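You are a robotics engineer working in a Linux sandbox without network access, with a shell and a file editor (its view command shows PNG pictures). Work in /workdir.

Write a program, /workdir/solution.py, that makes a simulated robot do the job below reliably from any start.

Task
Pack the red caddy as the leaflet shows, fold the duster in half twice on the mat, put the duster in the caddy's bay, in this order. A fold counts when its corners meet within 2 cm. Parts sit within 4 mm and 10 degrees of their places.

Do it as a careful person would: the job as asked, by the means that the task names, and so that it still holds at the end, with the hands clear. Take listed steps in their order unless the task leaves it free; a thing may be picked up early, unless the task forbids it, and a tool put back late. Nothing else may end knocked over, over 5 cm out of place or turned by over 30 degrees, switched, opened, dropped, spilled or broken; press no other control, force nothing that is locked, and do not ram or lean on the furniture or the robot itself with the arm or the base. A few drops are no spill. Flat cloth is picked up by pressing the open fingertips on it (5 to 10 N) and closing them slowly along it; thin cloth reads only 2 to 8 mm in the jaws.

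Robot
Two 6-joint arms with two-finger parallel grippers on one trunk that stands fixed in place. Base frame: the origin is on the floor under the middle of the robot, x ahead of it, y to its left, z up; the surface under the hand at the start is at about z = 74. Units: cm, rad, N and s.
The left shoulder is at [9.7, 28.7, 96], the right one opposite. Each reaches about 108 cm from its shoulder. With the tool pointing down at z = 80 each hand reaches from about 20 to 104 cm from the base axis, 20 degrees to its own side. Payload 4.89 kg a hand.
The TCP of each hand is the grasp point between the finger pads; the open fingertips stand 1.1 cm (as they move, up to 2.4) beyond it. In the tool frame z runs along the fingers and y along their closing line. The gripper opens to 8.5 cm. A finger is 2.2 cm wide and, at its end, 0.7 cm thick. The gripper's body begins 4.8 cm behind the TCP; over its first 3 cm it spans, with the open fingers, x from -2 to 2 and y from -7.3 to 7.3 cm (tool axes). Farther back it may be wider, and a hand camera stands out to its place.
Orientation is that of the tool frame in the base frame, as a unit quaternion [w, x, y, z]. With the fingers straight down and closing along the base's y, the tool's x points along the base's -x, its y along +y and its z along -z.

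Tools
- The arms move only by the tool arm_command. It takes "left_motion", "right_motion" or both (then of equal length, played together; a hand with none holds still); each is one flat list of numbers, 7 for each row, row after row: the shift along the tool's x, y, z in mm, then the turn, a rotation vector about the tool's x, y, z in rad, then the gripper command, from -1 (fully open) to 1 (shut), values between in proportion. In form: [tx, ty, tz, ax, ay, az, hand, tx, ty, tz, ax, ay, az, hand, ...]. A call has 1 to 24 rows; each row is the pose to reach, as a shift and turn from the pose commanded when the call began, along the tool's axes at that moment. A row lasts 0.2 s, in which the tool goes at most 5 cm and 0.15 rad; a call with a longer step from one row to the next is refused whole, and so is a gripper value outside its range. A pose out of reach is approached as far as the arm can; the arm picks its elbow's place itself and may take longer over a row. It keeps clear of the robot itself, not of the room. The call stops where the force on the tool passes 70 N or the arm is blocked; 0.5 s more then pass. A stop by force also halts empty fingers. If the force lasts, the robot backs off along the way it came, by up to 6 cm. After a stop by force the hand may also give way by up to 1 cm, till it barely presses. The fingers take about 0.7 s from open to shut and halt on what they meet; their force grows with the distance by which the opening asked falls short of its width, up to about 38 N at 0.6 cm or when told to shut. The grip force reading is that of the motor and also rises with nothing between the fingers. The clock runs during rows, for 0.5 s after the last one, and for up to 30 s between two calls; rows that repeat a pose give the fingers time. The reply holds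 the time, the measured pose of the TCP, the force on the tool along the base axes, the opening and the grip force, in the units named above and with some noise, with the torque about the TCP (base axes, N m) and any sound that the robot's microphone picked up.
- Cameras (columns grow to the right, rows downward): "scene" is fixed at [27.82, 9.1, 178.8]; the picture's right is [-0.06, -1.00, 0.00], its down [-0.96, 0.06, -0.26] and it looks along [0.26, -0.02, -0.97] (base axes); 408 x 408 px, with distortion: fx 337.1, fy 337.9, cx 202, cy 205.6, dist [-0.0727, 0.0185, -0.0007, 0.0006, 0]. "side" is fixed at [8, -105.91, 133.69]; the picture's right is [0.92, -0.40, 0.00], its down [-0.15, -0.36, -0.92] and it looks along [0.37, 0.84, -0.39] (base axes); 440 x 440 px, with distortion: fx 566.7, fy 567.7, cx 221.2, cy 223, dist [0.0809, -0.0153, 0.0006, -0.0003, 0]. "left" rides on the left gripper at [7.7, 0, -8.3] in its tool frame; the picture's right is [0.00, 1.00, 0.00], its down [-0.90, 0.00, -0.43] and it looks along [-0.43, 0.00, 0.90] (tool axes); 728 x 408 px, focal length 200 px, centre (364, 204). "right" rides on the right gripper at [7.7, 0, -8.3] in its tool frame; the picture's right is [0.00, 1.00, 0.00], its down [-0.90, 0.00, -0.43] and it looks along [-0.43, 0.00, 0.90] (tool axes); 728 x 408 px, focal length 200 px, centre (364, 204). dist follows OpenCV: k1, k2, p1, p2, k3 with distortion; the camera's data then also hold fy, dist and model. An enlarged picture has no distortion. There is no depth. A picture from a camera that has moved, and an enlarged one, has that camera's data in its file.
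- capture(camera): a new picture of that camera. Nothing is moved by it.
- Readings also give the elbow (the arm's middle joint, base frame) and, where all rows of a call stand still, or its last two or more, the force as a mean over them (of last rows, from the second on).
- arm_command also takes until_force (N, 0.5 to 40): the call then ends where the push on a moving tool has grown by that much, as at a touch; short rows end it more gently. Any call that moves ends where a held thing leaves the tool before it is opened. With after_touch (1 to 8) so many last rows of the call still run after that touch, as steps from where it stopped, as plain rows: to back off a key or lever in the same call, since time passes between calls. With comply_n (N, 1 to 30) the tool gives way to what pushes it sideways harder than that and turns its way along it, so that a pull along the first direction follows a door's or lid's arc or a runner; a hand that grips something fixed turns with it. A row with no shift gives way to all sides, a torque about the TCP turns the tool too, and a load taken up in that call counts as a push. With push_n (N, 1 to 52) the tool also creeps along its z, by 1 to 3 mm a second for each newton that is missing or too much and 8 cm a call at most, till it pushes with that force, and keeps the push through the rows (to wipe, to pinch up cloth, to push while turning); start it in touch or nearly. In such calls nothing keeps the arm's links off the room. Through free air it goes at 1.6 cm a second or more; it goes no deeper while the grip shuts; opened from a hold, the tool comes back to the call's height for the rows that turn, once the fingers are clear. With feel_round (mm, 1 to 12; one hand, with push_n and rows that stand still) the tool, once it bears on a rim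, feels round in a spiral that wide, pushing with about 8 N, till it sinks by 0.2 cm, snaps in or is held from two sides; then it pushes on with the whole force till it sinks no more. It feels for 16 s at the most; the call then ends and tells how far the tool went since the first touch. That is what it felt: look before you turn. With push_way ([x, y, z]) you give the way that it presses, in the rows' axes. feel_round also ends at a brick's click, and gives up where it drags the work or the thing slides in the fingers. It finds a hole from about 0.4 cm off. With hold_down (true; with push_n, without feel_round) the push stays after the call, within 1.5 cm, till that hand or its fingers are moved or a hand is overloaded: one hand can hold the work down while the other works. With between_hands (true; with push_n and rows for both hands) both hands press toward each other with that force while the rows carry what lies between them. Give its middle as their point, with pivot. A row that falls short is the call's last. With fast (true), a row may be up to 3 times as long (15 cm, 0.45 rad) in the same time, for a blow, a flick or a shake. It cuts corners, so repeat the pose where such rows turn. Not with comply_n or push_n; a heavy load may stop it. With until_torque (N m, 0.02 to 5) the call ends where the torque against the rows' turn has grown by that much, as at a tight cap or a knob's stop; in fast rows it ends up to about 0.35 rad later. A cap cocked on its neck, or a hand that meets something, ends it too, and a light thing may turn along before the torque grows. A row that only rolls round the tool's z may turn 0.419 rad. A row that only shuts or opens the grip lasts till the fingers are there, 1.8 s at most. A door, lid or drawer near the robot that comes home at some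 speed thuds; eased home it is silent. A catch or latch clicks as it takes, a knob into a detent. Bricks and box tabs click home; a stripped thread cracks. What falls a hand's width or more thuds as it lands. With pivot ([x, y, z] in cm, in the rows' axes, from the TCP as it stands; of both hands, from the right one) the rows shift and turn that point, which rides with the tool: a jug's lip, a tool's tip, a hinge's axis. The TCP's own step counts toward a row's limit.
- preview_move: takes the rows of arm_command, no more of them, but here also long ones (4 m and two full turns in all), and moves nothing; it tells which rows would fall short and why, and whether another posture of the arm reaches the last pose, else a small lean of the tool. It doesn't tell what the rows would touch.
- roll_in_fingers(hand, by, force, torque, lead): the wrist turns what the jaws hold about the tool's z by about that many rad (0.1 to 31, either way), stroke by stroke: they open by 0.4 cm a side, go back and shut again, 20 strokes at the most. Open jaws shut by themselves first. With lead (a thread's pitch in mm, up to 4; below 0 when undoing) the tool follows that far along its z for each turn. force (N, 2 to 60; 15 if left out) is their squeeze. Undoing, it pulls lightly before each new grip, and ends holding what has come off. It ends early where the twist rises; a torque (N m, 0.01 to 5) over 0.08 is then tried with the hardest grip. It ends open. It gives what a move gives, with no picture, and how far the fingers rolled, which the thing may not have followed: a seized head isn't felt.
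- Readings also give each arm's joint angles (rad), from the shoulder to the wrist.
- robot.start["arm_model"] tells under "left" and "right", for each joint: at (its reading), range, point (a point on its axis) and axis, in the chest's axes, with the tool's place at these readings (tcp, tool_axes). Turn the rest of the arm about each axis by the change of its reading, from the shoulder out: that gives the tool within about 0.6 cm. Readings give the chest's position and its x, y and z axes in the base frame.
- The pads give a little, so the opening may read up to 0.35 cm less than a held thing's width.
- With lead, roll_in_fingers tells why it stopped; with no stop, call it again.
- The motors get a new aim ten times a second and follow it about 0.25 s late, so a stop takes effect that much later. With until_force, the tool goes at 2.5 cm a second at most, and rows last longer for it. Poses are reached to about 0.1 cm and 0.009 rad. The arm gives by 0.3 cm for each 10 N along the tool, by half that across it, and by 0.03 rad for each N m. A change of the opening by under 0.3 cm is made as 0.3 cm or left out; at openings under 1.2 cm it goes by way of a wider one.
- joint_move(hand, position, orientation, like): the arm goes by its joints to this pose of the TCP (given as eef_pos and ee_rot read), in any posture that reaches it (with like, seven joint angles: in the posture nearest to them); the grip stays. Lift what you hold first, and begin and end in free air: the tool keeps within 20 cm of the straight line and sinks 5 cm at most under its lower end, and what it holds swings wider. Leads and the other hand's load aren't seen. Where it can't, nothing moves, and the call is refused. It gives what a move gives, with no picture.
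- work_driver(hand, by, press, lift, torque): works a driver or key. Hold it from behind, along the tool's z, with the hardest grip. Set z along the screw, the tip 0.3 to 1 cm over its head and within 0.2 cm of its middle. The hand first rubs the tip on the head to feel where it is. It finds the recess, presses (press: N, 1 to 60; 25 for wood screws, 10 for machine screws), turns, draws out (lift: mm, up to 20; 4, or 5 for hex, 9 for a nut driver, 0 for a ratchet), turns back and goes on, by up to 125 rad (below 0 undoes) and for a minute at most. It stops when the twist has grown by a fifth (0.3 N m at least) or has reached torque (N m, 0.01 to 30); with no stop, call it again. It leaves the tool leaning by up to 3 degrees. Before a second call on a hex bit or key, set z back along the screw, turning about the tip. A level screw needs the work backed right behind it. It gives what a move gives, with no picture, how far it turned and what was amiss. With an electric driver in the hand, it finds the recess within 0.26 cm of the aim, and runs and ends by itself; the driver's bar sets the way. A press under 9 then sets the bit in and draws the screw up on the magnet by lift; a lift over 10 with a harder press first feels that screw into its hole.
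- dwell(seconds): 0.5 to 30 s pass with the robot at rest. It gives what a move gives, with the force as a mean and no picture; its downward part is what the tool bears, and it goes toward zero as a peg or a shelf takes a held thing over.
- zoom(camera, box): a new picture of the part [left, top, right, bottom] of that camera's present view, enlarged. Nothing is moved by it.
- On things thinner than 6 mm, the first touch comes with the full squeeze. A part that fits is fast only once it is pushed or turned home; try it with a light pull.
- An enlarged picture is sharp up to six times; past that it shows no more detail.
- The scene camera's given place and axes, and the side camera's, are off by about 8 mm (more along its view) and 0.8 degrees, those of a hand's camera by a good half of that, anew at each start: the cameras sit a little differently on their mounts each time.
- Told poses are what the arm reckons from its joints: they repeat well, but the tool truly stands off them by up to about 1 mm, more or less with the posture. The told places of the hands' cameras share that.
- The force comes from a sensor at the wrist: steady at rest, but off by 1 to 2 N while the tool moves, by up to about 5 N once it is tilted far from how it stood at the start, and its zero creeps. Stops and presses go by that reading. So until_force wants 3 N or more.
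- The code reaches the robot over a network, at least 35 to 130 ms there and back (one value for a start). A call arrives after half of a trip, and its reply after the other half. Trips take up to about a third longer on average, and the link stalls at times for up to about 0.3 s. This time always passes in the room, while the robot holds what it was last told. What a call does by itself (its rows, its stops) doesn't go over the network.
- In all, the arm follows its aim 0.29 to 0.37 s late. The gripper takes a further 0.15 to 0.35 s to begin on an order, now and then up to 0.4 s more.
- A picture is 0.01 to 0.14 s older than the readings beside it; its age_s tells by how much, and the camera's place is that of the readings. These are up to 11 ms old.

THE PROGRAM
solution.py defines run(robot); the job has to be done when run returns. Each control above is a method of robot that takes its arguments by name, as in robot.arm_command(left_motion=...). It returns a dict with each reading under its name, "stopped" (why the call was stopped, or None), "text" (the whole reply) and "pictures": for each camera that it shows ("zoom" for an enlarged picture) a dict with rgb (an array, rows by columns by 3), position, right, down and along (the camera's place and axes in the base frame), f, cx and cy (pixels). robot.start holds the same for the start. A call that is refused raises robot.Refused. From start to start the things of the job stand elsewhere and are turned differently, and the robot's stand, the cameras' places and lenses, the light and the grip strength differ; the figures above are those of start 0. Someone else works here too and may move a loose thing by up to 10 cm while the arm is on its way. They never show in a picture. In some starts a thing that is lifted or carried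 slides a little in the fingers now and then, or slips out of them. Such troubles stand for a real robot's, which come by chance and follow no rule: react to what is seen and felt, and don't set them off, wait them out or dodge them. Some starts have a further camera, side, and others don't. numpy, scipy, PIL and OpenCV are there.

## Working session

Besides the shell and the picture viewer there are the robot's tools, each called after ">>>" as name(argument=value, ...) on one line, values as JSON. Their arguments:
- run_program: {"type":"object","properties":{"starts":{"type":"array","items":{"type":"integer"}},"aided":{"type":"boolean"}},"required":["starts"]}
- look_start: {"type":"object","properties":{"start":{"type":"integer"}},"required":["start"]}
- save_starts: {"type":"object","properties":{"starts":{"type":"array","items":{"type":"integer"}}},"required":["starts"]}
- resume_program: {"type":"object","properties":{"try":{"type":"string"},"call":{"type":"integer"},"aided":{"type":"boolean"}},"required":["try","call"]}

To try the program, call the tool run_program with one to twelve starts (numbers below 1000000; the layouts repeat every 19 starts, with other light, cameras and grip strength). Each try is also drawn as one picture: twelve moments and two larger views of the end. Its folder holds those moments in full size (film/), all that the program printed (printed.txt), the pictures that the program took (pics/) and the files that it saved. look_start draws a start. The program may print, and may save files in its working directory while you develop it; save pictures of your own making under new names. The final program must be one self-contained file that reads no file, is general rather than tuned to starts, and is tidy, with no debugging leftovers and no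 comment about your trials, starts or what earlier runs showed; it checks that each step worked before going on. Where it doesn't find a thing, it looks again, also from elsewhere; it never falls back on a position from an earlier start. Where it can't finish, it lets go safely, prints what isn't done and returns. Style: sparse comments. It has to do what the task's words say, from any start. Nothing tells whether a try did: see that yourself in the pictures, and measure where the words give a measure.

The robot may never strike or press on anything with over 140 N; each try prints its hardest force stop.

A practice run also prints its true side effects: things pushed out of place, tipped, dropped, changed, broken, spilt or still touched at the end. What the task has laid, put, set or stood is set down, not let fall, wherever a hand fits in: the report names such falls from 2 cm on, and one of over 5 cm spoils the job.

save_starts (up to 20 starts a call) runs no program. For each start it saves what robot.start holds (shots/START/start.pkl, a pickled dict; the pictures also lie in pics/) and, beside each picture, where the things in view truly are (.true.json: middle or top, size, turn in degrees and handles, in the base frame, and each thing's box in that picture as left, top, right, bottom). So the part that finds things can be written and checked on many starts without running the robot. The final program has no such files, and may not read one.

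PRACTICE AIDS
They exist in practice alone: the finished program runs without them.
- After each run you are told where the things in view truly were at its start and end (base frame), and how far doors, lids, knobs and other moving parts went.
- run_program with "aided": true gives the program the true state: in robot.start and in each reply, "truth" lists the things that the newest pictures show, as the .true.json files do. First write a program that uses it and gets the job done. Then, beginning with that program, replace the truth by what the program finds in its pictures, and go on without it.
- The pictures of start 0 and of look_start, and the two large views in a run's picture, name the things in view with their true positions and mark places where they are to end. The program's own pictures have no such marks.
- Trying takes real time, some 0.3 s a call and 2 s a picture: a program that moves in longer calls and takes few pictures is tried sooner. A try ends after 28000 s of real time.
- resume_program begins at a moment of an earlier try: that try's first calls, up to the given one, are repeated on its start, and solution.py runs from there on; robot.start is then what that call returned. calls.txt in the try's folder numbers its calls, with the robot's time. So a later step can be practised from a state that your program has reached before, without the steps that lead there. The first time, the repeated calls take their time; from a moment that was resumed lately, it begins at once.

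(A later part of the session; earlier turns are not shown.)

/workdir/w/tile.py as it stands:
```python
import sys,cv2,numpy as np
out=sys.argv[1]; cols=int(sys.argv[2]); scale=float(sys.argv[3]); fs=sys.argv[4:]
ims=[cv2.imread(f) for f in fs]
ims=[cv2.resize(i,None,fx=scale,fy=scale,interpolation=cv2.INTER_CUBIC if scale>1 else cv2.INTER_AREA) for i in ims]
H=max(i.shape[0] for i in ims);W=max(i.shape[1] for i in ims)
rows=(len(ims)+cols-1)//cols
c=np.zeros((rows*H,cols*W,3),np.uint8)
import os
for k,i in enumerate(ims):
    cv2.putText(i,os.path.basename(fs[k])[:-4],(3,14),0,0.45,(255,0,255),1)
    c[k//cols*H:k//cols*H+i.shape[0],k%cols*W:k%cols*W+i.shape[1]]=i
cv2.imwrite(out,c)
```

```bash
cd /workdir && cat src/motion.py src/view.py src/job.py
```

```text
from functools import cached_property, lru_cache
from itertools import product

import numpy as np
import cv2
from scipy.ndimage import gaussian_filter1d, maximum_filter1d
from scipy.optimize import least_squares
from scipy.spatial.transform import Rotation
from scipy.stats import theilslopes

UP = np.array([0.0, 0.0, 1.0])
FULL_OPEN = 8.5
ARM_LENGTH, WRIST_OFFSET, WRIST_LINK, WRIST_TO_TCP = 81.7, 13.4, 10.0, 24.2


def log(*words):  #DBG
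    with open('log.txt', 'a') as file:  #DBG
        print(*words, file=file)  #DBG
  #DBG
  #DBG
class Failed(Exception):
    pass


def unit(v):
    v = np.asarray(v, float)
    return v / max(np.linalg.norm(v), 1e-9)


def norm(v):
    return float(np.linalg.norm(v))


def at(xy, z):
    return np.array([xy[0], xy[1], z], float)


def heading(angle):
    return np.array([np.cos(angle), np.sin(angle), 0.0])


def bearing(v):
    return float(np.arctan2(v[1], v[0]))


def wrap(angle, period=2 * np.pi):
    return (angle + period / 2) % period - period / 2


def turn(rotvec):
    return Rotation.from_rotvec(rotvec).as_matrix()


def rotvec(matrix):
    return Rotation.from_matrix(matrix).as_rotvec()


def tool_down(yaw, lean=0.0):
    """Tool axes with the fingers down; lean > 0 swings them away from the camera's side."""
    return turn(UP * yaw) @ turn([0, -lean, 0]) @ np.diag([-1.0, 1.0, -1.0])


def tip_length(opening):
    """How far the fingertips stand beyond the TCP."""
    return np.sqrt(5.715 ** 2 - (opening / 2 - 0.5) ** 2) - 3.28


class Arm:
    def __init__(self, rig, name):
        self.rig, self.name = rig, name
        self.width = FULL_OPEN
        self.side = 1 if name == 'left' else -1
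        joints = np.array(rig.reply['arm_model'][name]['point'], float)
        self.shoulder = joints[0] + rig.reply['chest position']
        self.sync()

    def read(self, key):
        return np.array(self.rig.reply[f'{self.name}_{key}'], float)

    def measured(self):
        w, x, y, z = self.read('ee_rot')
        return self.read('eef_pos'), Rotation.from_quat([x, y, z, w]).as_matrix()

    def sync(self):
        self.pos, self.rot = self.measured()

    @property
    def opening(self):
        return float(self.read('opening'))

    def radial(self, pos):
        """Bearing of the arm's plane when the wrist is over pos."""
        out = (pos - self.shoulder)[:2]
        return bearing(out) + self.side * np.arcsin(min(1, WRIST_OFFSET / norm(out)))

    def slack(self, pos, rot):
        """Reach to spare at this tool pose."""
        wrist = pos - WRIST_TO_TCP * rot[:, 2]
        across = heading(self.radial(wrist) + np.pi / 2)
        span = wrist - WRIST_LINK * unit(np.cross(rot[:, 2], across)) - self.shoulder
        return ARM_LENGTH - norm(span - across * (span @ across))

    def within_reach(self, pos, rot, spare=2.0):
        pos = np.array(pos, float)
        for _ in range(80):
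            if self.slack(pos, rot) >= spare:
                break
            pos -= at(unit((pos - self.shoulder)[:2]), 0)
        return pos

    def roll(self, pos, rot):
        """Turn of the wrist's last joint from its middle."""
        wrist = pos - WRIST_TO_TCP * rot[:, 2]
        link = unit(np.cross(rot[:, 2], heading(self.radial(wrist) + np.pi / 2)))
        return float(np.arctan2(link @ rot[:, 1], -link @ rot[:, 0]))

    def leaning(self, tip, rot, spare=2.0, most=1.2):
        """The pose that holds the shut fingertips at `tip`, leaned outward as far as the reach asks."""
        axis = heading(self.radial(tip) - np.pi / 2)
        for lean in np.arange(0, most, 0.04):
            leaned = turn(axis * lean) @ rot
            pos = tip - leaned[:, 2] * tip_length(0)
            if self.slack(pos, leaned) >= spare:
                break
        return dict(pos=pos, rot=leaned)

    def hull(self, pos, rot):
        """Balls (x, y, z, radius) that cover the hand, its camera, the wrist and the forearm."""
        x, y, z = rot.T
        wrist = pos - WRIST_TO_TCP * z
        across = heading(self.radial(wrist) + np.pi / 2)
        knee = wrist - WRIST_LINK * unit(np.cross(z, across))
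        cuff = knee + self.side * WRIST_OFFSET * across
        span = cuff - self.shoulder
        rise = np.sqrt(max(41 ** 2 - span @ span / 4, 0))
        elbow = self.shoulder + span * 0.52 + rise * unit(np.cross(span, across))
        rods = [(pos + 1.5 * z, pos - 4 * z, 2.0), (pos - 7 * z - 3.5 * y, pos - 7 * z + 3.5 * y, 2.7),
                (pos - 9 * z, wrist - 2 * z, 4.4), (pos + 7.7 * x - 9.5 * z, pos + 4 * x - 13 * z, 2.7),
                (wrist, knee, 4.5), (knee, cuff, 5.5), (cuff, elbow, 5.5)]
        return np.array([[*(a + (b - a) * t), radius] for a, b, radius in rods
                         for t in np.linspace(0, 1, int(norm(b - a) / radius) + 2)])

    def rows(self, poses):
        out = []
        for pos, rot, width in poses:
            out += [*(10 * self.rot.T @ (pos - self.pos)), *rotvec(self.rot.T @ rot),
                    np.clip(1 - 2 * width / FULL_OPEN, -1, 1)]
        return [round(float(v), 5) for v in out]

    def line(self, pos=None, rot=None, width=None, step=4.5, count=None, start=None):
        p0, r0, w0 = start or (self.pos, self.rot, self.width)
        p1 = p0 if pos is None else np.asarray(pos, float)
        r1 = r0 if rot is None else rot
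        w1 = w0 if width is None else width
        roll = 0.0
        if norm(rotvec(r0.T @ r1)) > 1.5:
            roll = self.roll(p1, r1) - self.roll(p0, r0)
        swing = rotvec(r0.T @ r1 @ turn(-UP * roll))
        count = max(count or 1, int(np.ceil(max(norm(p1 - p0) / step, (norm(swing) + abs(roll)) / 0.145))))
        return [(p0 + (p1 - p0) * t, r0 @ turn(swing * t) @ turn(UP * roll * t), w0 + (w1 - w0) * t)
                for t in np.arange(1, count + 1) / count]

    def play(self, poses, **options):
        return self.rig.play({self: poses}, **options)

    def path(self, *legs):
        poses = []
        for leg in legs:
            poses += self.line(**leg, start=poses[-1] if poses else None)
        return poses

    def follow(self, *legs, **options):
        return self.play(self.path(*legs), **options)

    def move(self, pos=None, rot=None, width=None, step=4.5, count=None, hold=0, **options):
        poses = self.line(pos, rot, width, step, count)
        return self.play(poses + poses[-1:] * hold, **options)


class Rig:
    def __init__(self, robot):
        self.robot = robot
        self.reply = robot.start
        self.left, self.right = Arm(self, 'left'), Arm(self, 'right')

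    def clearance(self, left, right):
        a, b = self.left.hull(*left[:2]), self.right.hull(*right[:2])
        return float((np.linalg.norm(a[:, None, :3] - b[:, :3], axis=2) - a[:, None, 3] - b[:, 3]).min())

    def in_step(self, legs):
        """Poses for several arms that pass each of their legs at the same time."""
        plans = {arm: [] for arm in legs}
        for stage in zip(*legs.values()):
            starts = [poses[-1] if poses else None for poses in plans.values()]
            count = max(len(arm.line(**leg, start=start)) for arm, leg, start in zip(legs, stage, starts))
            for arm, leg, start in zip(legs, stage, starts):
                plans[arm] += arm.line(**{**leg, 'count': count}, start=start)
        return plans

    def together(self, legs, **options):
        return self.play(self.in_step(legs), **options)

    def play(self, plans, **options):
        length = max(map(len, plans.values()))
        plans = {arm: poses + poses[-1:] * (length - len(poses)) for arm, poses in plans.items()}
        for first in range(0, length, 24):
            chunk = {arm: poses[first:first + 24] for arm, poses in plans.items()}
            motions = {f'{arm.name}_motion': arm.rows(poses) for arm, poses in chunk.items()}
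            self.reply = self.robot.arm_command(**motions, **options)
            stopped = self.reply['stopped']
            for arm, poses in chunk.items():
                arm.pos, arm.rot, arm.width = poses[-1]
                if norm(arm.read('eef_pos') - arm.pos) > 0.8 and norm(arm.read('contact_force')) < 10:
                    stopped = stopped or 'short of its aim'
            if stopped or 'push_n' in options:
                for arm in chunk:
                    arm.sync()
            if stopped:
                return stopped
        return None


class View:
    """A picture with its camera; `fix` is a small turn and shift in the camera's own axes."""

    def __init__(self, picture, fix=np.zeros(6)):
        self.picture, self.rgb = picture, picture['rgb']
        axes = np.array([picture['right'], picture['down'], picture['along']], float).T
        self.axes = axes @ turn(fix[:3])
        self.origin = np.array(picture['position'], float) + axes @ fix[3:]
        self.focal = np.array([picture['f'], picture.get('fy', picture['f'])])
        self.centre = np.array([picture['cx'], picture['cy']]) - 0.5
        self.dist = np.array(picture.get('dist', np.zeros(5)), float)
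        self.size = np.array(self.rgb.shape[1::-1])

    @cached_property
    def tones(self):
        return cv2.GaussianBlur(np.log(self.rgb.astype(np.float32) + 40), (0, 0), 1.0)

    def distort(self, p):
        k1, k2, p1, p2, k3 = self.dist
        x, y = p[..., 0], p[..., 1]
        r2 = np.minimum(x * x + y * y, 2.0)
        gain = 1 + r2 * (k1 + r2 * (k2 + r2 * k3))
        return np.stack([x * gain + 2 * p1 * x * y + p2 * (r2 + 2 * x * x),
                         y * gain + p1 * (r2 + 2 * y * y) + 2 * p2 * x * y], -1)

    def project(self, points):
        local = (np.asarray(points, float) - self.origin) @ self.axes
        p = local[..., :2] / np.maximum(local[..., 2:], 1e-3)
        return (self.distort(p) if self.dist.any() else p) * self.focal + self.centre

    def rays(self, pixels):
        seen = p = (np.asarray(pixels, float) - self.centre) / self.focal
        for _ in range(5 if self.dist.any() else 0):
            p = p + seen - self.distort(p)
        return np.concatenate([p, np.ones_like(p[..., :1])], -1) @ self.axes.T

    def on_level(self, pixels, z):
        rays = self.rays(pixels)
        return self.origin + rays * ((z - self.origin[2]) / np.minimum(rays[..., 2:], -1e-3))


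def sample(image, pixels):
    pixels = np.asarray(pixels, np.float32)
    flat = pixels.reshape(-1, pixels.shape[-2], 2)
    values = cv2.remap(image, flat[..., 0], flat[..., 1], cv2.INTER_LINEAR, borderMode=cv2.BORDER_REPLICATE)
    return values.reshape(pixels.shape[:-1] + image.shape[2:])


def in_picture(view, pixels, margin=2):
    return ((pixels > margin) & (pixels < view.size - 1 - margin)).all(-1)


def outside(points, size):
    """Signed distance from a rectangle (two sizes) or a circle (one size) about the origin."""
    if len(size) == 1:
        return np.linalg.norm(points, axis=-1) - size[0] / 2
    q = np.abs(points) - np.array(size) / 2
    return np.linalg.norm(np.maximum(q, 0), axis=-1) + np.minimum(q.max(-1), 0)


class Camera:
    def __init__(self, rig, name, arm=None):
        self.rig, self.name, self.arm = rig, name, arm
        self.first = rig.robot.start['pictures'].get(name) or rig.robot.capture(camera=name)['pictures'][name]
        self.fix = np.zeros(6)
        if arm:
            pos, rot = arm.measured()
            self.mount = {key: rot.T @ self.first[key] for key in ('right', 'down', 'along')}
            self.offset = rot.T @ (self.first['position'] - pos)

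    def present(self):
        picture = dict(self.first)
        if self.arm:
            pos, rot = self.arm.measured()
            picture.update({key: rot @ axis for key, axis in self.mount.items()}, position=pos + rot @ self.offset)
        return View(picture, self.fix)

    def whole(self):
        return View(self.rig.robot.capture(camera=self.name)['pictures'][self.name], self.fix)

    def close_up(self, points):
        """An enlarged picture that holds these points."""
        view = self.present()
        pixels = np.clip(view.project(points), 0, view.size)
        low, high = pixels.min(0), pixels.max(0)
        share = max(((high - low) / view.size).max(), 1 / 6)
        if share > 0.9:
            return self.whole()
        half = view.size * share / 2
        middle = np.clip((low + high) / 2, half, view.size - half)
        box = [int(round(v)) for v in (*(middle - half), *(middle + half))]
        return View(self.rig.robot.zoom(camera=self.name, box=box)['pictures']['zoom'], self.fix)


def place(pose, points):
    """From the flat frame (x, y, yaw) of a thing to the base frame."""
    points = np.array(points, float)
    c, s = np.cos(pose[2]), np.sin(pose[2])
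    points[..., :2] = points[..., :2] @ np.array([[c, s], [-s, c]]) + pose[:2]
    return points


def local(pose, points):
    c, s = np.cos(pose[2]), np.sin(pose[2])
    return (np.asarray(points, float)[..., :2] - pose[:2]) @ np.array([[c, -s], [s, c]])


def block(centre, half, low, high):
    return np.array([[centre[0] + a * half[0], centre[1] + b * half[1], z]
                     for a in (-1, 1) for b in (-1, 1) for z in (low, high)], float)


def room_left(points, obstacles):
    return min(float(np.maximum(outside(local(pose, points), size), points[..., 2] - top).min())
               for pose, size, top in obstacles)


class Job:
    def __init__(self, robot):
        self.rig = Rig(robot)
        self.scene, self.hand_camera = Camera(self.rig, 'scene'), Camera(self.rig, 'right', self.rig.right)
        self.caddy = self.mat = None
        self.packer = Packer(self)

    def stand_aside(self, arm):
        arm.follow(dict(pos=at(arm.pos, max(arm.pos[2], 104))), dict(pos=[36, arm.side * 60, 106], rot=tool_down(0)))

    def sightings(self):
        """Pictures of the table, the cheapest first."""
        if self.caddy is not None:
            self.packer.look_from_above(self.caddy, 28)
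        yield self.hand_camera.whole()
        yield self.scene.whole()
        self.stand_aside(self.rig.right)
        yield self.scene.whole()
        for spot in ((55, -30), (75, -30), (60, 0)):
            self.rig.right.move([*spot, 108], tool_down(0), hold=1)
            yield self.hand_camera.whole()

    def find_caddy(self):
        for view in self.sightings():
            caddy = spot_caddy(view)
            if caddy is None:
                continue
            self.packer.look_from_above(caddy, 28, caddy[2])
            self.caddy = spot_caddy(self.hand_camera.whole())
            if self.caddy is not None:
                return
        raise Failed('the caddy was not found')

    def find_mat(self):
        for aside in (28, 0, -28):
            self.packer.look_from_above(place(self.caddy, (0, aside)), 32, width=0.0)
            self.mat = spot_mat(self.hand_camera.whole(), self.caddy)
            if self.mat is not None:
                return
        raise Failed('the mat was not found')

    def pack_caddy(self):
        self.find_caddy()
        home = self.caddy
        self.packer.slide_caddy(self.packer.nearest_workplace())
        self.packer.calibrate()
        self.find_mat()
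        log('mat', self.mat, 'home', home)  #DBG
        self.packer.pack_all()
        self.packer.slide_caddy(home)

    def truth(self):  #DBG
        return {t['name']: t for t in self.rig.reply.get('truth', [])}  #DBG

    def note(self, tag, part):  #DBG
        t = self.truth().get(part.name)  #DBG
        log(part.name[:8], tag, 't', self.rig.reply['clock'], 'w', self.rig.right.opening, f'lean {tilt(self.rig.right.rot):.2f}', part.pos.round(2), *([(t['centre'] - part.pos).round(2), t['yaw'], t['tilt']] if t else []))  #DBG


def run(robot):
    job = Job(robot)
    try:
        job.stand_aside(job.rig.left)
        job.pack_caddy()
    except Failed as trouble:
        print(f'Not done: {trouble}.')
```

```bash
cd /workdir && ls runs/045* && tail -30 runs/045*/log.txt && tail -22 runs/045*/calls.txt && ls runs/045*/pics | tail -12; cat w/see.sh
```

```text
calls.txt
film
film.png
log.txt
pics
printed.txt
solution.py
   caddy [ 0.002  0.043 -0.001] 0.63
box span left t 230.8 w 2.75 lean 0.01 [ 79.6  -43.19  76.4 ] [-0.   -0.11  0.  ] -90.0 0
   seated? box spanner 0.15 1.00
      guess spark plug carton 1.00 1.00 [ 75.6 -18.4  75.6]
spark pl hover t 233.9 w 5.0 lean 0.00 [ 75.59 -18.4   75.6 ] [-0.09 -0.1   0.  ] -90.0 0
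spark pl down 1.00 t 237.4 w 5.0 lean 0.00 [ 75.62 -18.39  75.6 ] [-0.12 -0.11  0.  ] -90.0 0
   grip [-0.   -0.09  0.03] tip 0.007 0.94
   route 0 0
   grip [-0.   -0.03 -0.04] tip 0.010 0.93
   caddy [-0.037  0.     0.006] 0.46
spark pl touch 0.97 F [ 1.3 -0.4  0.8] M [0.06 0.13 0.  ] t 247.0 w 2.21 lean 0.01 [ 79.58 -33.76  78.81] [-0.18 -0.04 -1.31] -90.0 0
   grip [-0.    0.03  0.01] tip 0.009 0.93
   caddy [ 0.005  0.03  -0.003] 0.41
spark pl touch -0.01 F [0.9 0.1 0.4] M [0.  0.1 0. ] t 253.0 w 2.21 lean 0.01 [ 79.49 -33.67  78.05] [ 0.01 -0.13 -1.55] -90.0 0
   caddy [ 0.013  0.021 -0.002] 0.62
spark pl left t 255.8 w 2.99 lean 0.01 [ 79.6  -33.64  76.5 ] [-0.1  -0.16  0.  ] -90.0 0
   seated? spark plug carton 0.06 0.99
   caddy [ 0.045 -0.034  0.   ] 0.81
   seated? bulb carton 0.11 1.00
   seated? brake fluid bottle 0.04 0.95
   seated? chain lube can 0.10 0.95
   seated? tape roll 0.10 1.00
   seated? fuse carton 0.05 0.96
   seated? patch tin 0.09 0.97
   seated? box spanner 0.14 1.00
   seated? spark plug carton 0.07 0.75
PACKED 258.9
round 1 area 216 t 263.6 [[85.7, 31.3, 75.3], [90.9, 24.9, 74.2], [88.4, 19.4, 77.6], [97.4, 33.9, 74.1]] 0.29 [6.9, 8.3, 11.1, 12.0, 12.4, 17.4]
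  fetch
FAILED the duster was not found
179 254.3 s arm_command
180 255.8 s arm_command
181 255.9 s zoom
182 258.9 s arm_command
183 258.9 s zoom
184 262.2 s arm_command
185 262.2 s zoom
186 263.6 s arm_command
187 263.7 s zoom
188 265.0 s arm_command
189 265.1 s zoom
190 267.4 s arm_command
191 267.5 s capture
192 267.6 s capture
193 270.8 s arm_command
194 270.9 s capture
195 273.5 s arm_command
196 273.6 s capture
197 275.5 s arm_command
198 275.6 s capture
199 278.1 s arm_command
200 278.2 s capture
223_right.json
223_right.png
224_scene.json
224_scene.png
226_scene.json
226_scene.png
228_right.json
228_right.png
230_right.json
230_right.png
232_right.json
232_right.png
cd /workdir; d=$(ls -d runs/* | tail -1); cut -c1-170 $d/log.txt; python3 w/tile.py w/a.png ${2:-3} ${3:-0.7} $(ls $d/pics/*zoom.png | tail -${1:-6})
```

```bash
cd /workdir && cat src/pack.py src/mat.py
```

```text
@lru_cache
def hand_points(width):
    """Points on the fingers, the gripper's body, the camera and the wrist, in the tool's frame."""
    half, tip, body = width / 2, tip_length(width), 4.5 + width / 3
    layers = [(z, 1.1, half + 0.1, half + 0.75) for z in (tip, tip - 1.2, -1.0)]
    layers += [(-2.4, 1.6, half, half + 1.8), (-3.6, 2, half, half + 2.8), (-4.8, 2, 0, body), (-7.8, 3.8, 0, body)]
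    points = [(x, side * y, z) for z, thick, inner, outer in layers for side in (-1, 1) for x in (-thick, 0, thick)
              for y in np.linspace(inner, outer, int(outer - inner) + 2)]
    points += [(x, y, z) for x, z in ((4.5, -10), (5.6, -7.2), (7.7, -7.4), (9.9, -8.6)) for y in (-2.4, -0.8, 0.8, 2.4)]
    return np.array(points + [at(4.6 * heading(a), z) for a in np.arange(0, 6.2, 0.4) for z in (-10, -16, -22)])


def tilt(rot):
    return float(np.arccos(min(abs(rot[2, 2]), 1)))


class Grip:
    """How a part sits in the hand: its middle and its axes in the tool's frame."""

    def __init__(self, part, pos, rot, width):
        self.part, self.width = part, width
        self.offset, self.axes = rot.T @ (part.pos - pos), rot.T @ part.rot

    def tool_for(self, pos, rot):
        tool = rot @ self.axes.T
        return pos - tool @ self.offset, tool

    def part_for(self, pos, rot):
        return pos + rot @ self.offset, rot @ self.axes


class Packer:
    TRAVEL = TABLE + 16

    def __init__(self, job):
        self.job, self.arm, self.camera = job, job.rig.right, job.hand_camera
        self.packed = []
        self.grip = None

    def go(self, *legs, **options):
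        stopped = self.arm.follow(*legs, **options)
        if stopped:
            raise Failed(f'a move was stopped ({stopped})')

    def travel(self, pos, rot, width=None):
        """Goes to a pose over the top of everything on the table."""
        arm, height = self.arm, max(self.TRAVEL, pos[2])
        self.go(dict(pos=arm.within_reach(at(arm.pos, max(arm.pos[2], self.TRAVEL)), arm.rot, 0.3)),
                dict(pos=arm.within_reach(at(pos, height), rot, 0.3), rot=rot, width=width), dict(pos=pos), dict(count=1))

    def look_from_above(self, xy, height, yaw=None, width=None):
        yaw = self.job.caddy[2] if yaw is None else yaw
        pose = self.arm.leaning(at(xy, TABLE + height), tool_down(yaw), most=0.3)
        self.travel(self.arm.within_reach(pose['pos'], pose['rot']), pose['rot'], width)

    def level(self, point):
        caddy = local(self.job.caddy, point)
        if outside(caddy, CADDY_SIZE) < 0:
            return TABLE + (FOAM_TOP if caddy[0] > 0.4 else BAY_FLOOR)
        return TABLE + (MAT_TOP if outside(local(self.job.mat, point), MAT_SIZE) < 0 else 0)

    def leaflet(self):
        mat = self.job.mat
        return [(np.r_[place(mat, [34.5 + height / 3, -5]), mat[2]], (30, 48), TABLE + height + 6) for height in range(0, 26, 6)]

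    def obstacles(self, but, caddy=True):
        box, found = self.job.caddy, self.leaflet()
        if caddy:
            walls = [((x, 0), (0.4, 20)) for x in (-17.8, 0.6, 17.8)] + [((0, y), (36, 0.4)) for y in (-9.8, 9.8)]
            found += [(np.r_[place(box, xy), box[2]], size, TABLE + RIM_TOP) for xy, size in walls]
        for part in PARTS:
            if part is not but and part.pos is not None:
                yaw = bearing(part.rot[:, np.abs(part.rot[2, :2]).argmin()])
                size = (np.abs(turn(-UP * yaw) @ part.rot) @ part.extent)[:2]
                found.append((np.r_[part.pos[:2], yaw], part.size if part.round and tilt(part.rot) < 0.2 else size,
                              part.pos[2] + part.half_height(part.rot)))
        return found

    def seat(self, part):
        return place(self.job.caddy, at(part.pocket, TABLE + POCKET_FLOOR + part.height / 2))

    def calibrate(self):
        """Looks at the empty pockets from several sides, which gives the caddy's place and trues the hand camera."""
        job, pictures = self.job, []
        for xy, yaw in (((3, 6), 0.0), ((8, -4), 1.3), ((9, 3), -1.3), ((2, -7), 0.0)):
            self.look_from_above(place(job.caddy, xy), 16, job.caddy[2] + yaw, FULL_OPEN)
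            pictures.append(self.camera.close_up(self.foam(1.5)).picture)
        caddy, fix, share = calibrate_on_pockets(pictures, job.caddy)
        log('calibrate', caddy.round(3), fix.round(3), round(share, 2))  #DBG
        if share < 0.35:
            raise Failed('the pockets were not recognised')
        job.caddy, self.camera.fix = caddy, fix

    def reaches(self, caddy):
        poses = [(place(caddy, at(part.pocket, TABLE + 8 + part.grip_height)), tool_down(caddy[2], 0.6 if part.height > 3 else 0.3))
                 for part in PARTS]
        return min(self.arm.slack(*pose) for pose in poses) > 1.5

    def nearest_workplace(self):
        """The caddy's place if it is drawn in just as far as it takes to reach all pockets."""
        for pull in (0, *range(4, 16)):
            caddy = np.r_[place(self.job.caddy, (-pull, 0)), self.job.caddy[2]]
            if self.reaches(caddy):
                break
        return caddy

    def slide_caddy(self, goal):
        """Slides the caddy along the table by its near wall."""
        arm, job = self.arm, self.job
        for _ in range(4):
            way = at(goal - job.caddy, 0)
            if norm(way) < 2:
                return
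            wall = place(job.caddy, (-CADDY_SIZE[0] / 2, 0, TABLE + 3.6))
            rot = min((tool_down(job.caddy[2] + side * np.pi / 2) for side in (1, -1)), key=lambda r: abs(arm.roll(wall, r)))
            self.travel(wall + 5 * UP, rot, 5.0)
            if not arm.move(wall, step=0.8, until_force=6):
                arm.move(width=0)
                arm.move(wall + way, step=0.8, hold=1)
                arm.move(width=3.0)
                job.caddy = job.caddy + way
            self.go(dict(pos=arm.pos + 8 * UP))
            job.find_caddy()
            log('slid', job.caddy, goal, arm.opening)  #DBG
        raise Failed('the caddy could not be slid')

    def foam(self, margin=0.5):
        return place(self.job.caddy, block(FOAM_PLACE, np.array(FOAM_SIZE) / 2 + margin, TABLE + 2, TABLE + 3))

    def track_caddy(self, view):
        model = caddy_model([part for part in PARTS if part not in self.packed])
        for radius in (0.6, 2.0):
            pos, rot, share = fit(model, view, *lifted(self.job.caddy), radii=(radius, radius / 2, 0.25, 0.1))
            log(f'   caddy {(flattened(pos, rot) - self.job.caddy).round(3)} {share:.2f}')  #DBG
            if share > 0.3:
                self.job.caddy = flattened(pos, rot)
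                for part in self.packed:
                    part.pos = self.seat(part)
                return True
        return False

    def search(self, part, view, near, reach):
        for fallen in (False, True):
            pose = find_part(part, view, near, reach, self.level, self.leaflet(), fallen)
            if pose:
                part.pos, part.rot = pose
                if part.round and not fallen:
                    part.rot = part.rot @ turn(UP * (self.job.mat[2] - bearing(part.rot[:, 0])))
                return True
        return False

    def survey(self, parts):
        """Looks for parts all over the mat and around it, from one place after another."""
        mat, missing = self.job.mat, list(parts)
        for xy in ((2, 0), (4, -26), (4, 18), (-12, -10), (8, -8)):
            self.look_from_above(place(mat, xy), 23, mat[2], 0.0)
            view = self.camera.close_up(place(mat, block(xy, (23, 25), TABLE, TABLE)))
            missing = [part for part in missing if not self.search(part, view, place(mat, xy), 26)]
            if not missing:
                return
        raise Failed(f'the {missing[0].name} was not found')

    def see(self, part, reach):
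        return self.camera.close_up(part.pos + block((0, 0), [reach + max(part.extent) / 2] * 2, -part.height / 2, part.height / 2))

    def grips(self, part):
        """Ways to take the part as it lies, with their tool poses."""
        upright = tilt(part.rot) < 0.8
        if part.round and upright:
            ways = [(heading(self.job.caddy[2] + a), part.size[0]) for a in np.arange(12) * np.pi / 6]
        elif part.round:
            ways = [(side * np.cross(UP, part.rot[:, 2]), part.size[0]) for side in (1, -1)]
        else:
            ways = [(side * part.rot[:, k], part.size[k]) for k in (0, 1) for side in (1, -1)
                    if part.size[k] < 6 and abs(part.rot[2, k]) < 0.7]
        contact = part.pos + part.rot[:, 2] * (part.grip_height + 1 - part.height / 2) * (part.height > 3)
        lowest = max(part.pos[2] - part.half_height(part.rot) + (part.grip_height if upright else 0.3), self.level(part.pos) + 0.15)
        for (closing, width), lean in product(ways, np.arange(-6, 7) * 0.15):
            rot = tool_down(bearing(closing) - np.pi / 2, lean)
            tip = contact + rot[:, 2]
            tip[2] = max(tip[2], lowest + 1.1 * abs(rot[2, 0]))
            yield tip - rot[:, 2] * tip_length(width), rot, width

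    def plan(self, part, goal, yaws):
        """The plainest grip that reaches and has room both here and at the goal: its pose, width, opening and end yaw."""
        arm, options = self.arm, []
        for pos, rot, width in self.grips(part):
            grip = Grip(part, pos, rot, width)
            for yaw in yaws:
                end = grip.tool_for(goal, turn(UP * yaw))
                if min(arm.slack(p + UP * up, r) for p, r in ((pos, rot), end) for up in (0, 5)) > 1.2 and -end[1][2, 2] > 0.6:
                    rolls = np.abs([arm.roll(pos, rot), arm.roll(*end)])
                    spin = norm(rotvec(end[1] @ rot.T)) + abs(wrap(bearing(end[1][:, 1]) - self.job.caddy[2], np.pi / 2))
                    cost = 2 * (tilt(rot) + tilt(end[1])) + 0.2 * rolls.sum() + 0.6 * spin + 0.3 * norm(rotvec(rot @ arm.rot.T))
                    if rolls.max() < 2.7:
                        options.append((cost, pos, rot, width, yaw, end))
        here, there = self.obstacles(part), self.obstacles(part, caddy=False)
        for margin, extra in ((0.8, 2.8), (0.4, 1.4), (-0.3, 1.0)):
            for _, pos, rot, width, yaw, end in sorted(options, key=lambda option: option[0]):
                start = pos + hand_points(width + extra) @ rot.T
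                finish = end[0] + hand_points(width + 0.8) @ end[1].T
                if (room_left(start, here) > margin and room_left(finish, there) > min(margin, 0.5)
                        and start[:, 2].min() > self.level(pos) - 0.6 and finish[:, 2].min() > self.level(goal) - 0.6):
                    return pos, rot, width, width + extra, yaw
        return None

    def goal_for(self, part):
        """Where the part goes next: its pocket, or first a free place on the mat if it doesn't stand square."""
        caddy, mat = self.job.caddy, self.job.mat
        if tilt(part.rot) < 0.08 and self.level(part.pos) < TABLE + 1:
            turns = np.arange(0, 6.2, np.pi / 6 if part.round else part.period)
            plan = self.plan(part, self.seat(part), caddy[2] + turns)
            if plan:
                return None, plan
        spots = [place(mat, [x, y, TABLE + MAT_TOP + part.height / 2]) for x in range(-11, 8, 3) for y in range(-12, 13, 3)]
        others = self.obstacles(part)
        for spot in sorted(spots, key=lambda spot: 0.1 * norm(spot - part.pos) - min(9, room_left(at(spot, TABLE), others)))[:6]:
            plan = self.plan(part, spot, mat[2] + np.arange(12) * np.pi / 6)
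            if plan:
                return spot, plan
        raise Failed(f'no way to take the {part.name}')

    def approach(self, part):
        """Brings the open fingers round the part, following it if it has been moved."""
        arm = self.arm
        for _ in range(6):
            spot, (pos, rot, width, opening, yaw) = self.goal_for(part)
            rise = part.pos[2] + part.half_height(part.rot) + 2.5 + 1.1 * abs(rot[2, 0]) - (pos + rot[:, 2] * 2.4)[2]
            self.travel(arm.within_reach(pos + rise * UP, rot, 0.3), rot, opening)
            expected = part.pos
            if not (self.search(part, self.see(part, 3), part.pos, 3) or self.search(part, self.camera.whole(), part.pos, 14)):
                self.survey([part])
            self.job.note('hover', part)  #DBG
            spot, (pos, aligned, width, opening, yaw) = self.goal_for(part)
            if norm(part.pos - expected) > 1.5 or norm(rotvec(aligned @ rot.T)) > 0.3:
                continue
            arm.move(arm.within_reach(pos + rise * UP, aligned, 0.3), aligned, opening, hold=1)
            if arm.move(pos, step=1.0, until_force=5):
                continue
            expected = part.pos
            on_foam = self.level(part.pos) > TABLE + 1
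            part.pos, part.rot, share = best_fit(part.model, self.see(part, 2), part.pos, part.rot, 0.5 * rot[:, 0] * [1, 1, 0], 0,
                                                 (ASKEW if on_foam else FLAT) * [1, 1, 1, 1, 1, 0.01])
            self.job.note(f'down {share:.2f}', part)  #DBG
            if share > (0.3 if on_foam else 0.5) and norm(part.pos - expected) < 0.5:
                return spot, width, yaw
            arm.move(pos + rise * UP, step=2)
        raise Failed(f'the {part.name} could not be approached')

    def take(self, part, width):
        self.arm.move(width=0)
        pos, rot = self.arm.measured()
        part.pos = part.pos - rot[:, 1] * ((part.pos - pos) @ rot[:, 1])
        if not part.round:
            part.rot = turn(UP * wrap(bearing(rot[:, 1]) - bearing(part.rot[:, np.abs(rot[:, 1] @ part.rot).argmax()]), np.pi)) @ part.rot
        self.grip = Grip(part, pos, rot, self.arm.opening)
        if abs(self.arm.opening - width) > 0.55:
            raise Failed(f'the {part.name} was not gripped squarely')

    def check_grip(self):
        """Measures how far the part has slid or tipped in the fingers."""
        grip, arm, part = self.grip, self.arm, self.grip.part
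        tool = arm.measured()
        part.pos, part.rot = grip.part_for(*tool)
        if abs(arm.opening - grip.width) > 0.33:
            raise Failed(f'the {part.name} slipped')
        view, level = self.see(part, 1), tool_down(bearing(tool[1][:, 1]) - np.pi / 2)
        spread = np.array([0.004, 0.02, 1, 1e-4, 0.05 if max(part.extent) > 7 else 1e-4, 1e-4])
        pos, rot, share = best_fit(part.model, view, part.pos - 0.6 * UP, part.rot, 0.7 * UP, 0, spread, level)
        log(f'   grip {(level.T @ (pos - part.pos)).round(2)} tip {rotvec(rot @ part.rot.T) @ level[:, 1]:.3f} {share:.2f}')  #DBG
        if share < 0.4:
            raise Failed(f'the {part.name} has turned in the fingers')
        part.pos = pos
        if abs(rotvec(rot @ part.rot.T) @ level[:, 1]) > 0.04:
            part.rot = rot
        grip.offset, grip.axes = tool[1].T @ (part.pos - tool[0]), tool[1].T @ part.rot

    def carry(self, goal, yaw):
        """Takes the held part to just over the goal by the lowest way that has room."""
        grip, arm, part = self.grip, self.arm, self.grip.part
        end, rot = grip.tool_for(goal, turn(UP * yaw))
        body = grip.offset + block((0, 0), part.extent / 2, -part.height / 2, part.height / 2) @ grip.axes.T
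        cloud = np.vstack([hand_points(round(grip.width, 1)), np.linspace(body, np.roll(body, 2, 0), 5).reshape(-1, 3)])
        low = max(TABLE + RIM_TOP + 1 - (body @ r.T)[:, 2].min() for r in (arm.rot, rot))
        obstacles, back = self.obstacles(part), -heading(self.job.mat[2])
        for rise, detour in product((0, 1.5, 3, 6, 9, 13), (0, 2, 4, 6, 8)):
            first, last = at(arm.pos, max(low + rise, arm.pos[2])), at(end, low + rise)
            legs = [dict(pos=first, step=1.5), dict(pos=first + detour * back, step=2.2),
                    dict(pos=last + detour * back, rot=rot, step=2.2), dict(pos=last, step=2.2), dict(count=1)]
            way = arm.path(*legs)[len(arm.line(**legs[0])) - 1:]
            if room_left(np.array([p + cloud @ r.T for p, r, _ in way]), obstacles) > 0.45:
                break
        log(f'   route {rise} {detour}')  #DBG
        self.go(*legs)

    def insert(self, yaw):
        """Lowers the held part into its pocket, trying again a little aside while it meets the foam."""
        arm, part = self.arm, self.grip.part
        yaw -= self.job.caddy[2]
        for aside in [(0, 0), (0, 0)] + [size * heading(a)[:2] for size in (0.16, 0.32) for a in np.array([0, 4, 2, 6, 1, 5, 3, 7]) * np.pi / 4]:
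            self.check_grip()
            if not self.track_caddy(self.camera.close_up(self.foam())):
                self.job.find_caddy()
                self.carry(self.seat(part), self.job.caddy[2] + yaw)
                continue
            pos, rot = self.grip.tool_for(self.seat(part) + at(aside, 0), turn(UP * (self.job.caddy[2] + yaw)))
            self.go(dict(pos=at(pos, max(arm.pos[2], pos[2] + 1.4)), rot=rot, step=1.0), dict(pos=pos + 1.4 * UP, step=1.0), dict(count=1))
            arm.move(pos - 0.15 * UP, step=0.17, until_force=3.5)
            self.job.note(f'touch {arm.pos[2] - pos[2]:.2f} F {arm.read("contact_force")} M {arm.read("torque")}', part)  #DBG
            if arm.pos[2] - pos[2] < 0.55:
                return
            self.go(dict(pos=pos + 1.6 * UP, step=0.8), dict(count=1))
        raise Failed(f'the {part.name} does not go into its pocket')

    def let_go(self):
        arm, grip = self.arm, self.grip
        part, self.grip = grip.part, None
        part.pos, part.rot = grip.part_for(*arm.measured())
        arm.move(width=grip.width + 0.8)
        rise = max(6, part.pos[2] + part.half_height(part.rot) + 4.5 - arm.pos[2])
        arm.follow(dict(pos=arm.within_reach(arm.pos + rise * UP, arm.rot, 0.3), step=2.5), dict(count=1))

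    def set_down(self):
        """Lowers whatever is in the hand until it rests on something, and lets go."""
        arm = self.arm
        if arm.opening > 0.3:
            depth = (arm.pos + hand_points(round(arm.opening, 1)) @ arm.rot.T)[:, 2].min() - TABLE
            arm.move(arm.pos - depth * UP, step=0.4, until_force=3.5)
        self.let_go()

    def is_seated(self, part, view):
        seat, rot = self.seat(part), turn(UP * self.job.caddy[2])
        model = part.model[part.model[:, 2] + part.height / 2 > FOAM_TOP - POCKET_FLOOR]
        pos, found, share = fit(model, view, seat, rot, radii=(0.6, 0.3, 0.2))
        log(f'   seated? {part.name} {norm(pos - seat):.2f} {share:.2f}')  #DBG
        return share > 0.6 and norm(pos - seat) < 0.29

    def pack(self, part):
        for _ in range(8):
            try:
                spot, width, yaw = self.approach(part)
                self.take(part, width)
                self.go(dict(pos=self.arm.pos + 1.5 * UP, step=1.0), dict(count=1))
                self.check_grip()
                self.carry(self.seat(part) if spot is None else spot, yaw)
                if spot is not None:
                    self.set_down()
                    continue
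                self.insert(yaw)
                self.let_go()
                self.packed.append(part)
                view = self.camera.close_up(self.foam())
                self.track_caddy(view)
                self.job.note('left', part)  #DBG
                if self.is_seated(part, view):
                    return
                self.packed.remove(part)
            except Failed as trouble:
                print(f'Trying again: {trouble}.')
                self.job.note(f'TROUBLE {trouble}', part)  #DBG
                if self.grip:
                    self.set_down()
                else:
                    self.survey([part])
        raise Failed(f'the {part.name} is not in its pocket')

    def pack_all(self):
        self.survey(PARTS)
        for _ in range(3):
            for part in PARTS:
                if part not in self.packed:
                    self.pack(part)
            self.look_from_above(place(self.job.caddy, (10, 0)), 17, self.job.caddy[2] + 0.6, FULL_OPEN)
            view = self.camera.close_up(self.foam(2))
            self.track_caddy(view)
            self.packed = [part for part in PARTS if self.is_seated(part, view)]
            if len(self.packed) == len(PARTS):
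                return
        raise Failed('not all parts sit in their pockets')


def blueness(rgb):
    rgb = rgb.astype(np.float32) + 8
    return (rgb[..., 2] - rgb[..., 0]) / (rgb[..., 2] + rgb[..., 0])


def spot_mat(view, caddy):
    """The mat's place: a rectangle near the caddy that is greyer than the blue top around it."""
    blue, points = top_view(view, blueness(view.rgb) + 2, caddy, 70, TABLE)
    light = top_view(view, view.tones.mean(2), caddy, 70, TABLE)[0]
    from_caddy = outside(local(caddy, points), CADDY_SIZE)
    beside = (from_caddy > 2) & (from_caddy < 10) & (blue > 2.05)
    if beside.sum() < 50:
        return None
    greyer = np.percentile(blue[beside], 70) - blue
    alike = np.abs(light - np.median(light[beside])) < 0.3
    top, grey = np.float32(alike & (np.abs(greyer) < 0.07)), np.float32(alike & (greyer > 0.07) & (greyer < 0.28))
    steps = np.stack(np.meshgrid(*[np.arange(-28, 28.1, 0.5)] * 2, indexing='ij'), -1)
    found = []
    for yaw in caddy[2] + np.arange(-0.3, 0.31, 0.05):
        away = outside(local([0, 0, yaw], steps), MAT_SIZE)
        outer, inner = (away > 0) & (away < 2), (away < 0) & (away > -3)
        score = (cv2.filter2D(top, -1, np.float32(outer / outer.sum() - inner / inner.sum()))
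                 + cv2.filter2D(grey, -1, np.float32(inner / inner.sum()))) * (from_caddy > 14)
        found.append((score.max(), [*points.reshape(-1, 2)[score.argmax()], yaw]))
    score, mat = max(found)
    log('   mat', score)  #DBG
    return fit_mat(view, np.array(mat)) if score > 0.8 else None


def mat_edges(view, mat, search):
    """Per side of the mat: its outward normal, the height of the edge seen, and pixels on that edge."""
    blue = cv2.GaussianBlur(blueness(view.rgb), (0, 0), 0.8)
    pitch = 0.45 * norm(view.origin - at(mat, TABLE)) / view.focal[0]
    steps = np.arange(-search - 17 * pitch, search + 17 * pitch, pitch)
    found = []
    for axis, sign in ((0, 1), (0, -1), (1, 1), (1, -1)):
        out = np.eye(2)[axis] * sign
        z = TABLE + (0 if local(mat, view.origin) @ out > MAT_SIZE[axis] / 2 else MAT_TOP)
        lines = np.zeros((40, len(steps), 3)) + [0, 0, z]
        lines[..., axis] = sign * (MAT_SIZE[axis] / 2 + steps)
        lines[..., 1 - axis] = np.linspace(-0.46, 0.46, 40)[:, None] * MAT_SIZE[1 - axis]
        pixels = view.project(place(mat, lines))
        profile = sample(blue, pixels)
        rise = np.where(in_picture(view, pixels[:, 8:]) & in_picture(view, pixels[:, :-8]) & (profile[:, :-8] > -0.08),
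                        profile[:, 8:] - profile[:, :-8], 0)[:, 12:-12]
        points = []
        for row, k in enumerate(rise.argmax(1) + 16):
            inner, outer = profile[row, k - 10:k - 5].mean(), profile[row, k + 6:k + 11].mean()
            if 0.06 < outer - inner < 0.3 and inner > -0.08 and rise[row].max() > 0.04:
                share = np.clip((outer - profile[row, k - 5:k + 6]) / (outer - inner), 0, 1).sum()
                points.append([np.interp(k - 5.5 + share, np.arange(len(steps)), pixels[row, :, i]) for i in (0, 1)])
        if len(points) > 5:
            found.append((out, z, np.array(points)))
    return found


def mat_misfit(view, mat, edges):
    return np.concatenate([local(mat, view.on_level(pixels, z)) @ out - np.abs(out) @ MAT_SIZE / 2
                           for out, z, pixels in edges])


def fit_mat(view, mat):
    for search in (3.0, 1.0, 0.4):
        edges = mat_edges(view, mat, search)
        if len(edges) < 3:
            return None
        mat = least_squares(lambda x: mat_misfit(view, x, edges), mat, loss='cauchy', f_scale=search / 6).x
    return mat


def calibrate_on_mat(pictures, mat):
    fix = np.zeros(6)
    for search in (3.5, 1.2, 0.4):
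        edges = [mat_edges(View(p, fix), mat, search) for p in pictures]
        if sum(map(len, edges)) < 3:
            return None

        def misfit(x):
            return np.concatenate([mat_misfit(View(p, x), mat, e) for p, e in zip(pictures, edges) if e]
                                  + [0.07 * x / FIX_SPREAD])
        fix = least_squares(misfit, fix, loss='cauchy', f_scale=search / 4).x
    return fix
```

```bash
cd /workdir && d=$(ls -d runs/045*); ls $d/pics | grep png | tail -10; python3 w/tile.py w/a.png 3 0.9 $(ls $d/pics/*.png | tail -9)
```

```text
214_zoom.png
217_zoom.png
219_zoom.png
221_zoom.png
223_right.png
224_scene.png
226_scene.png
228_right.png
230_right.png
232_right.png
```

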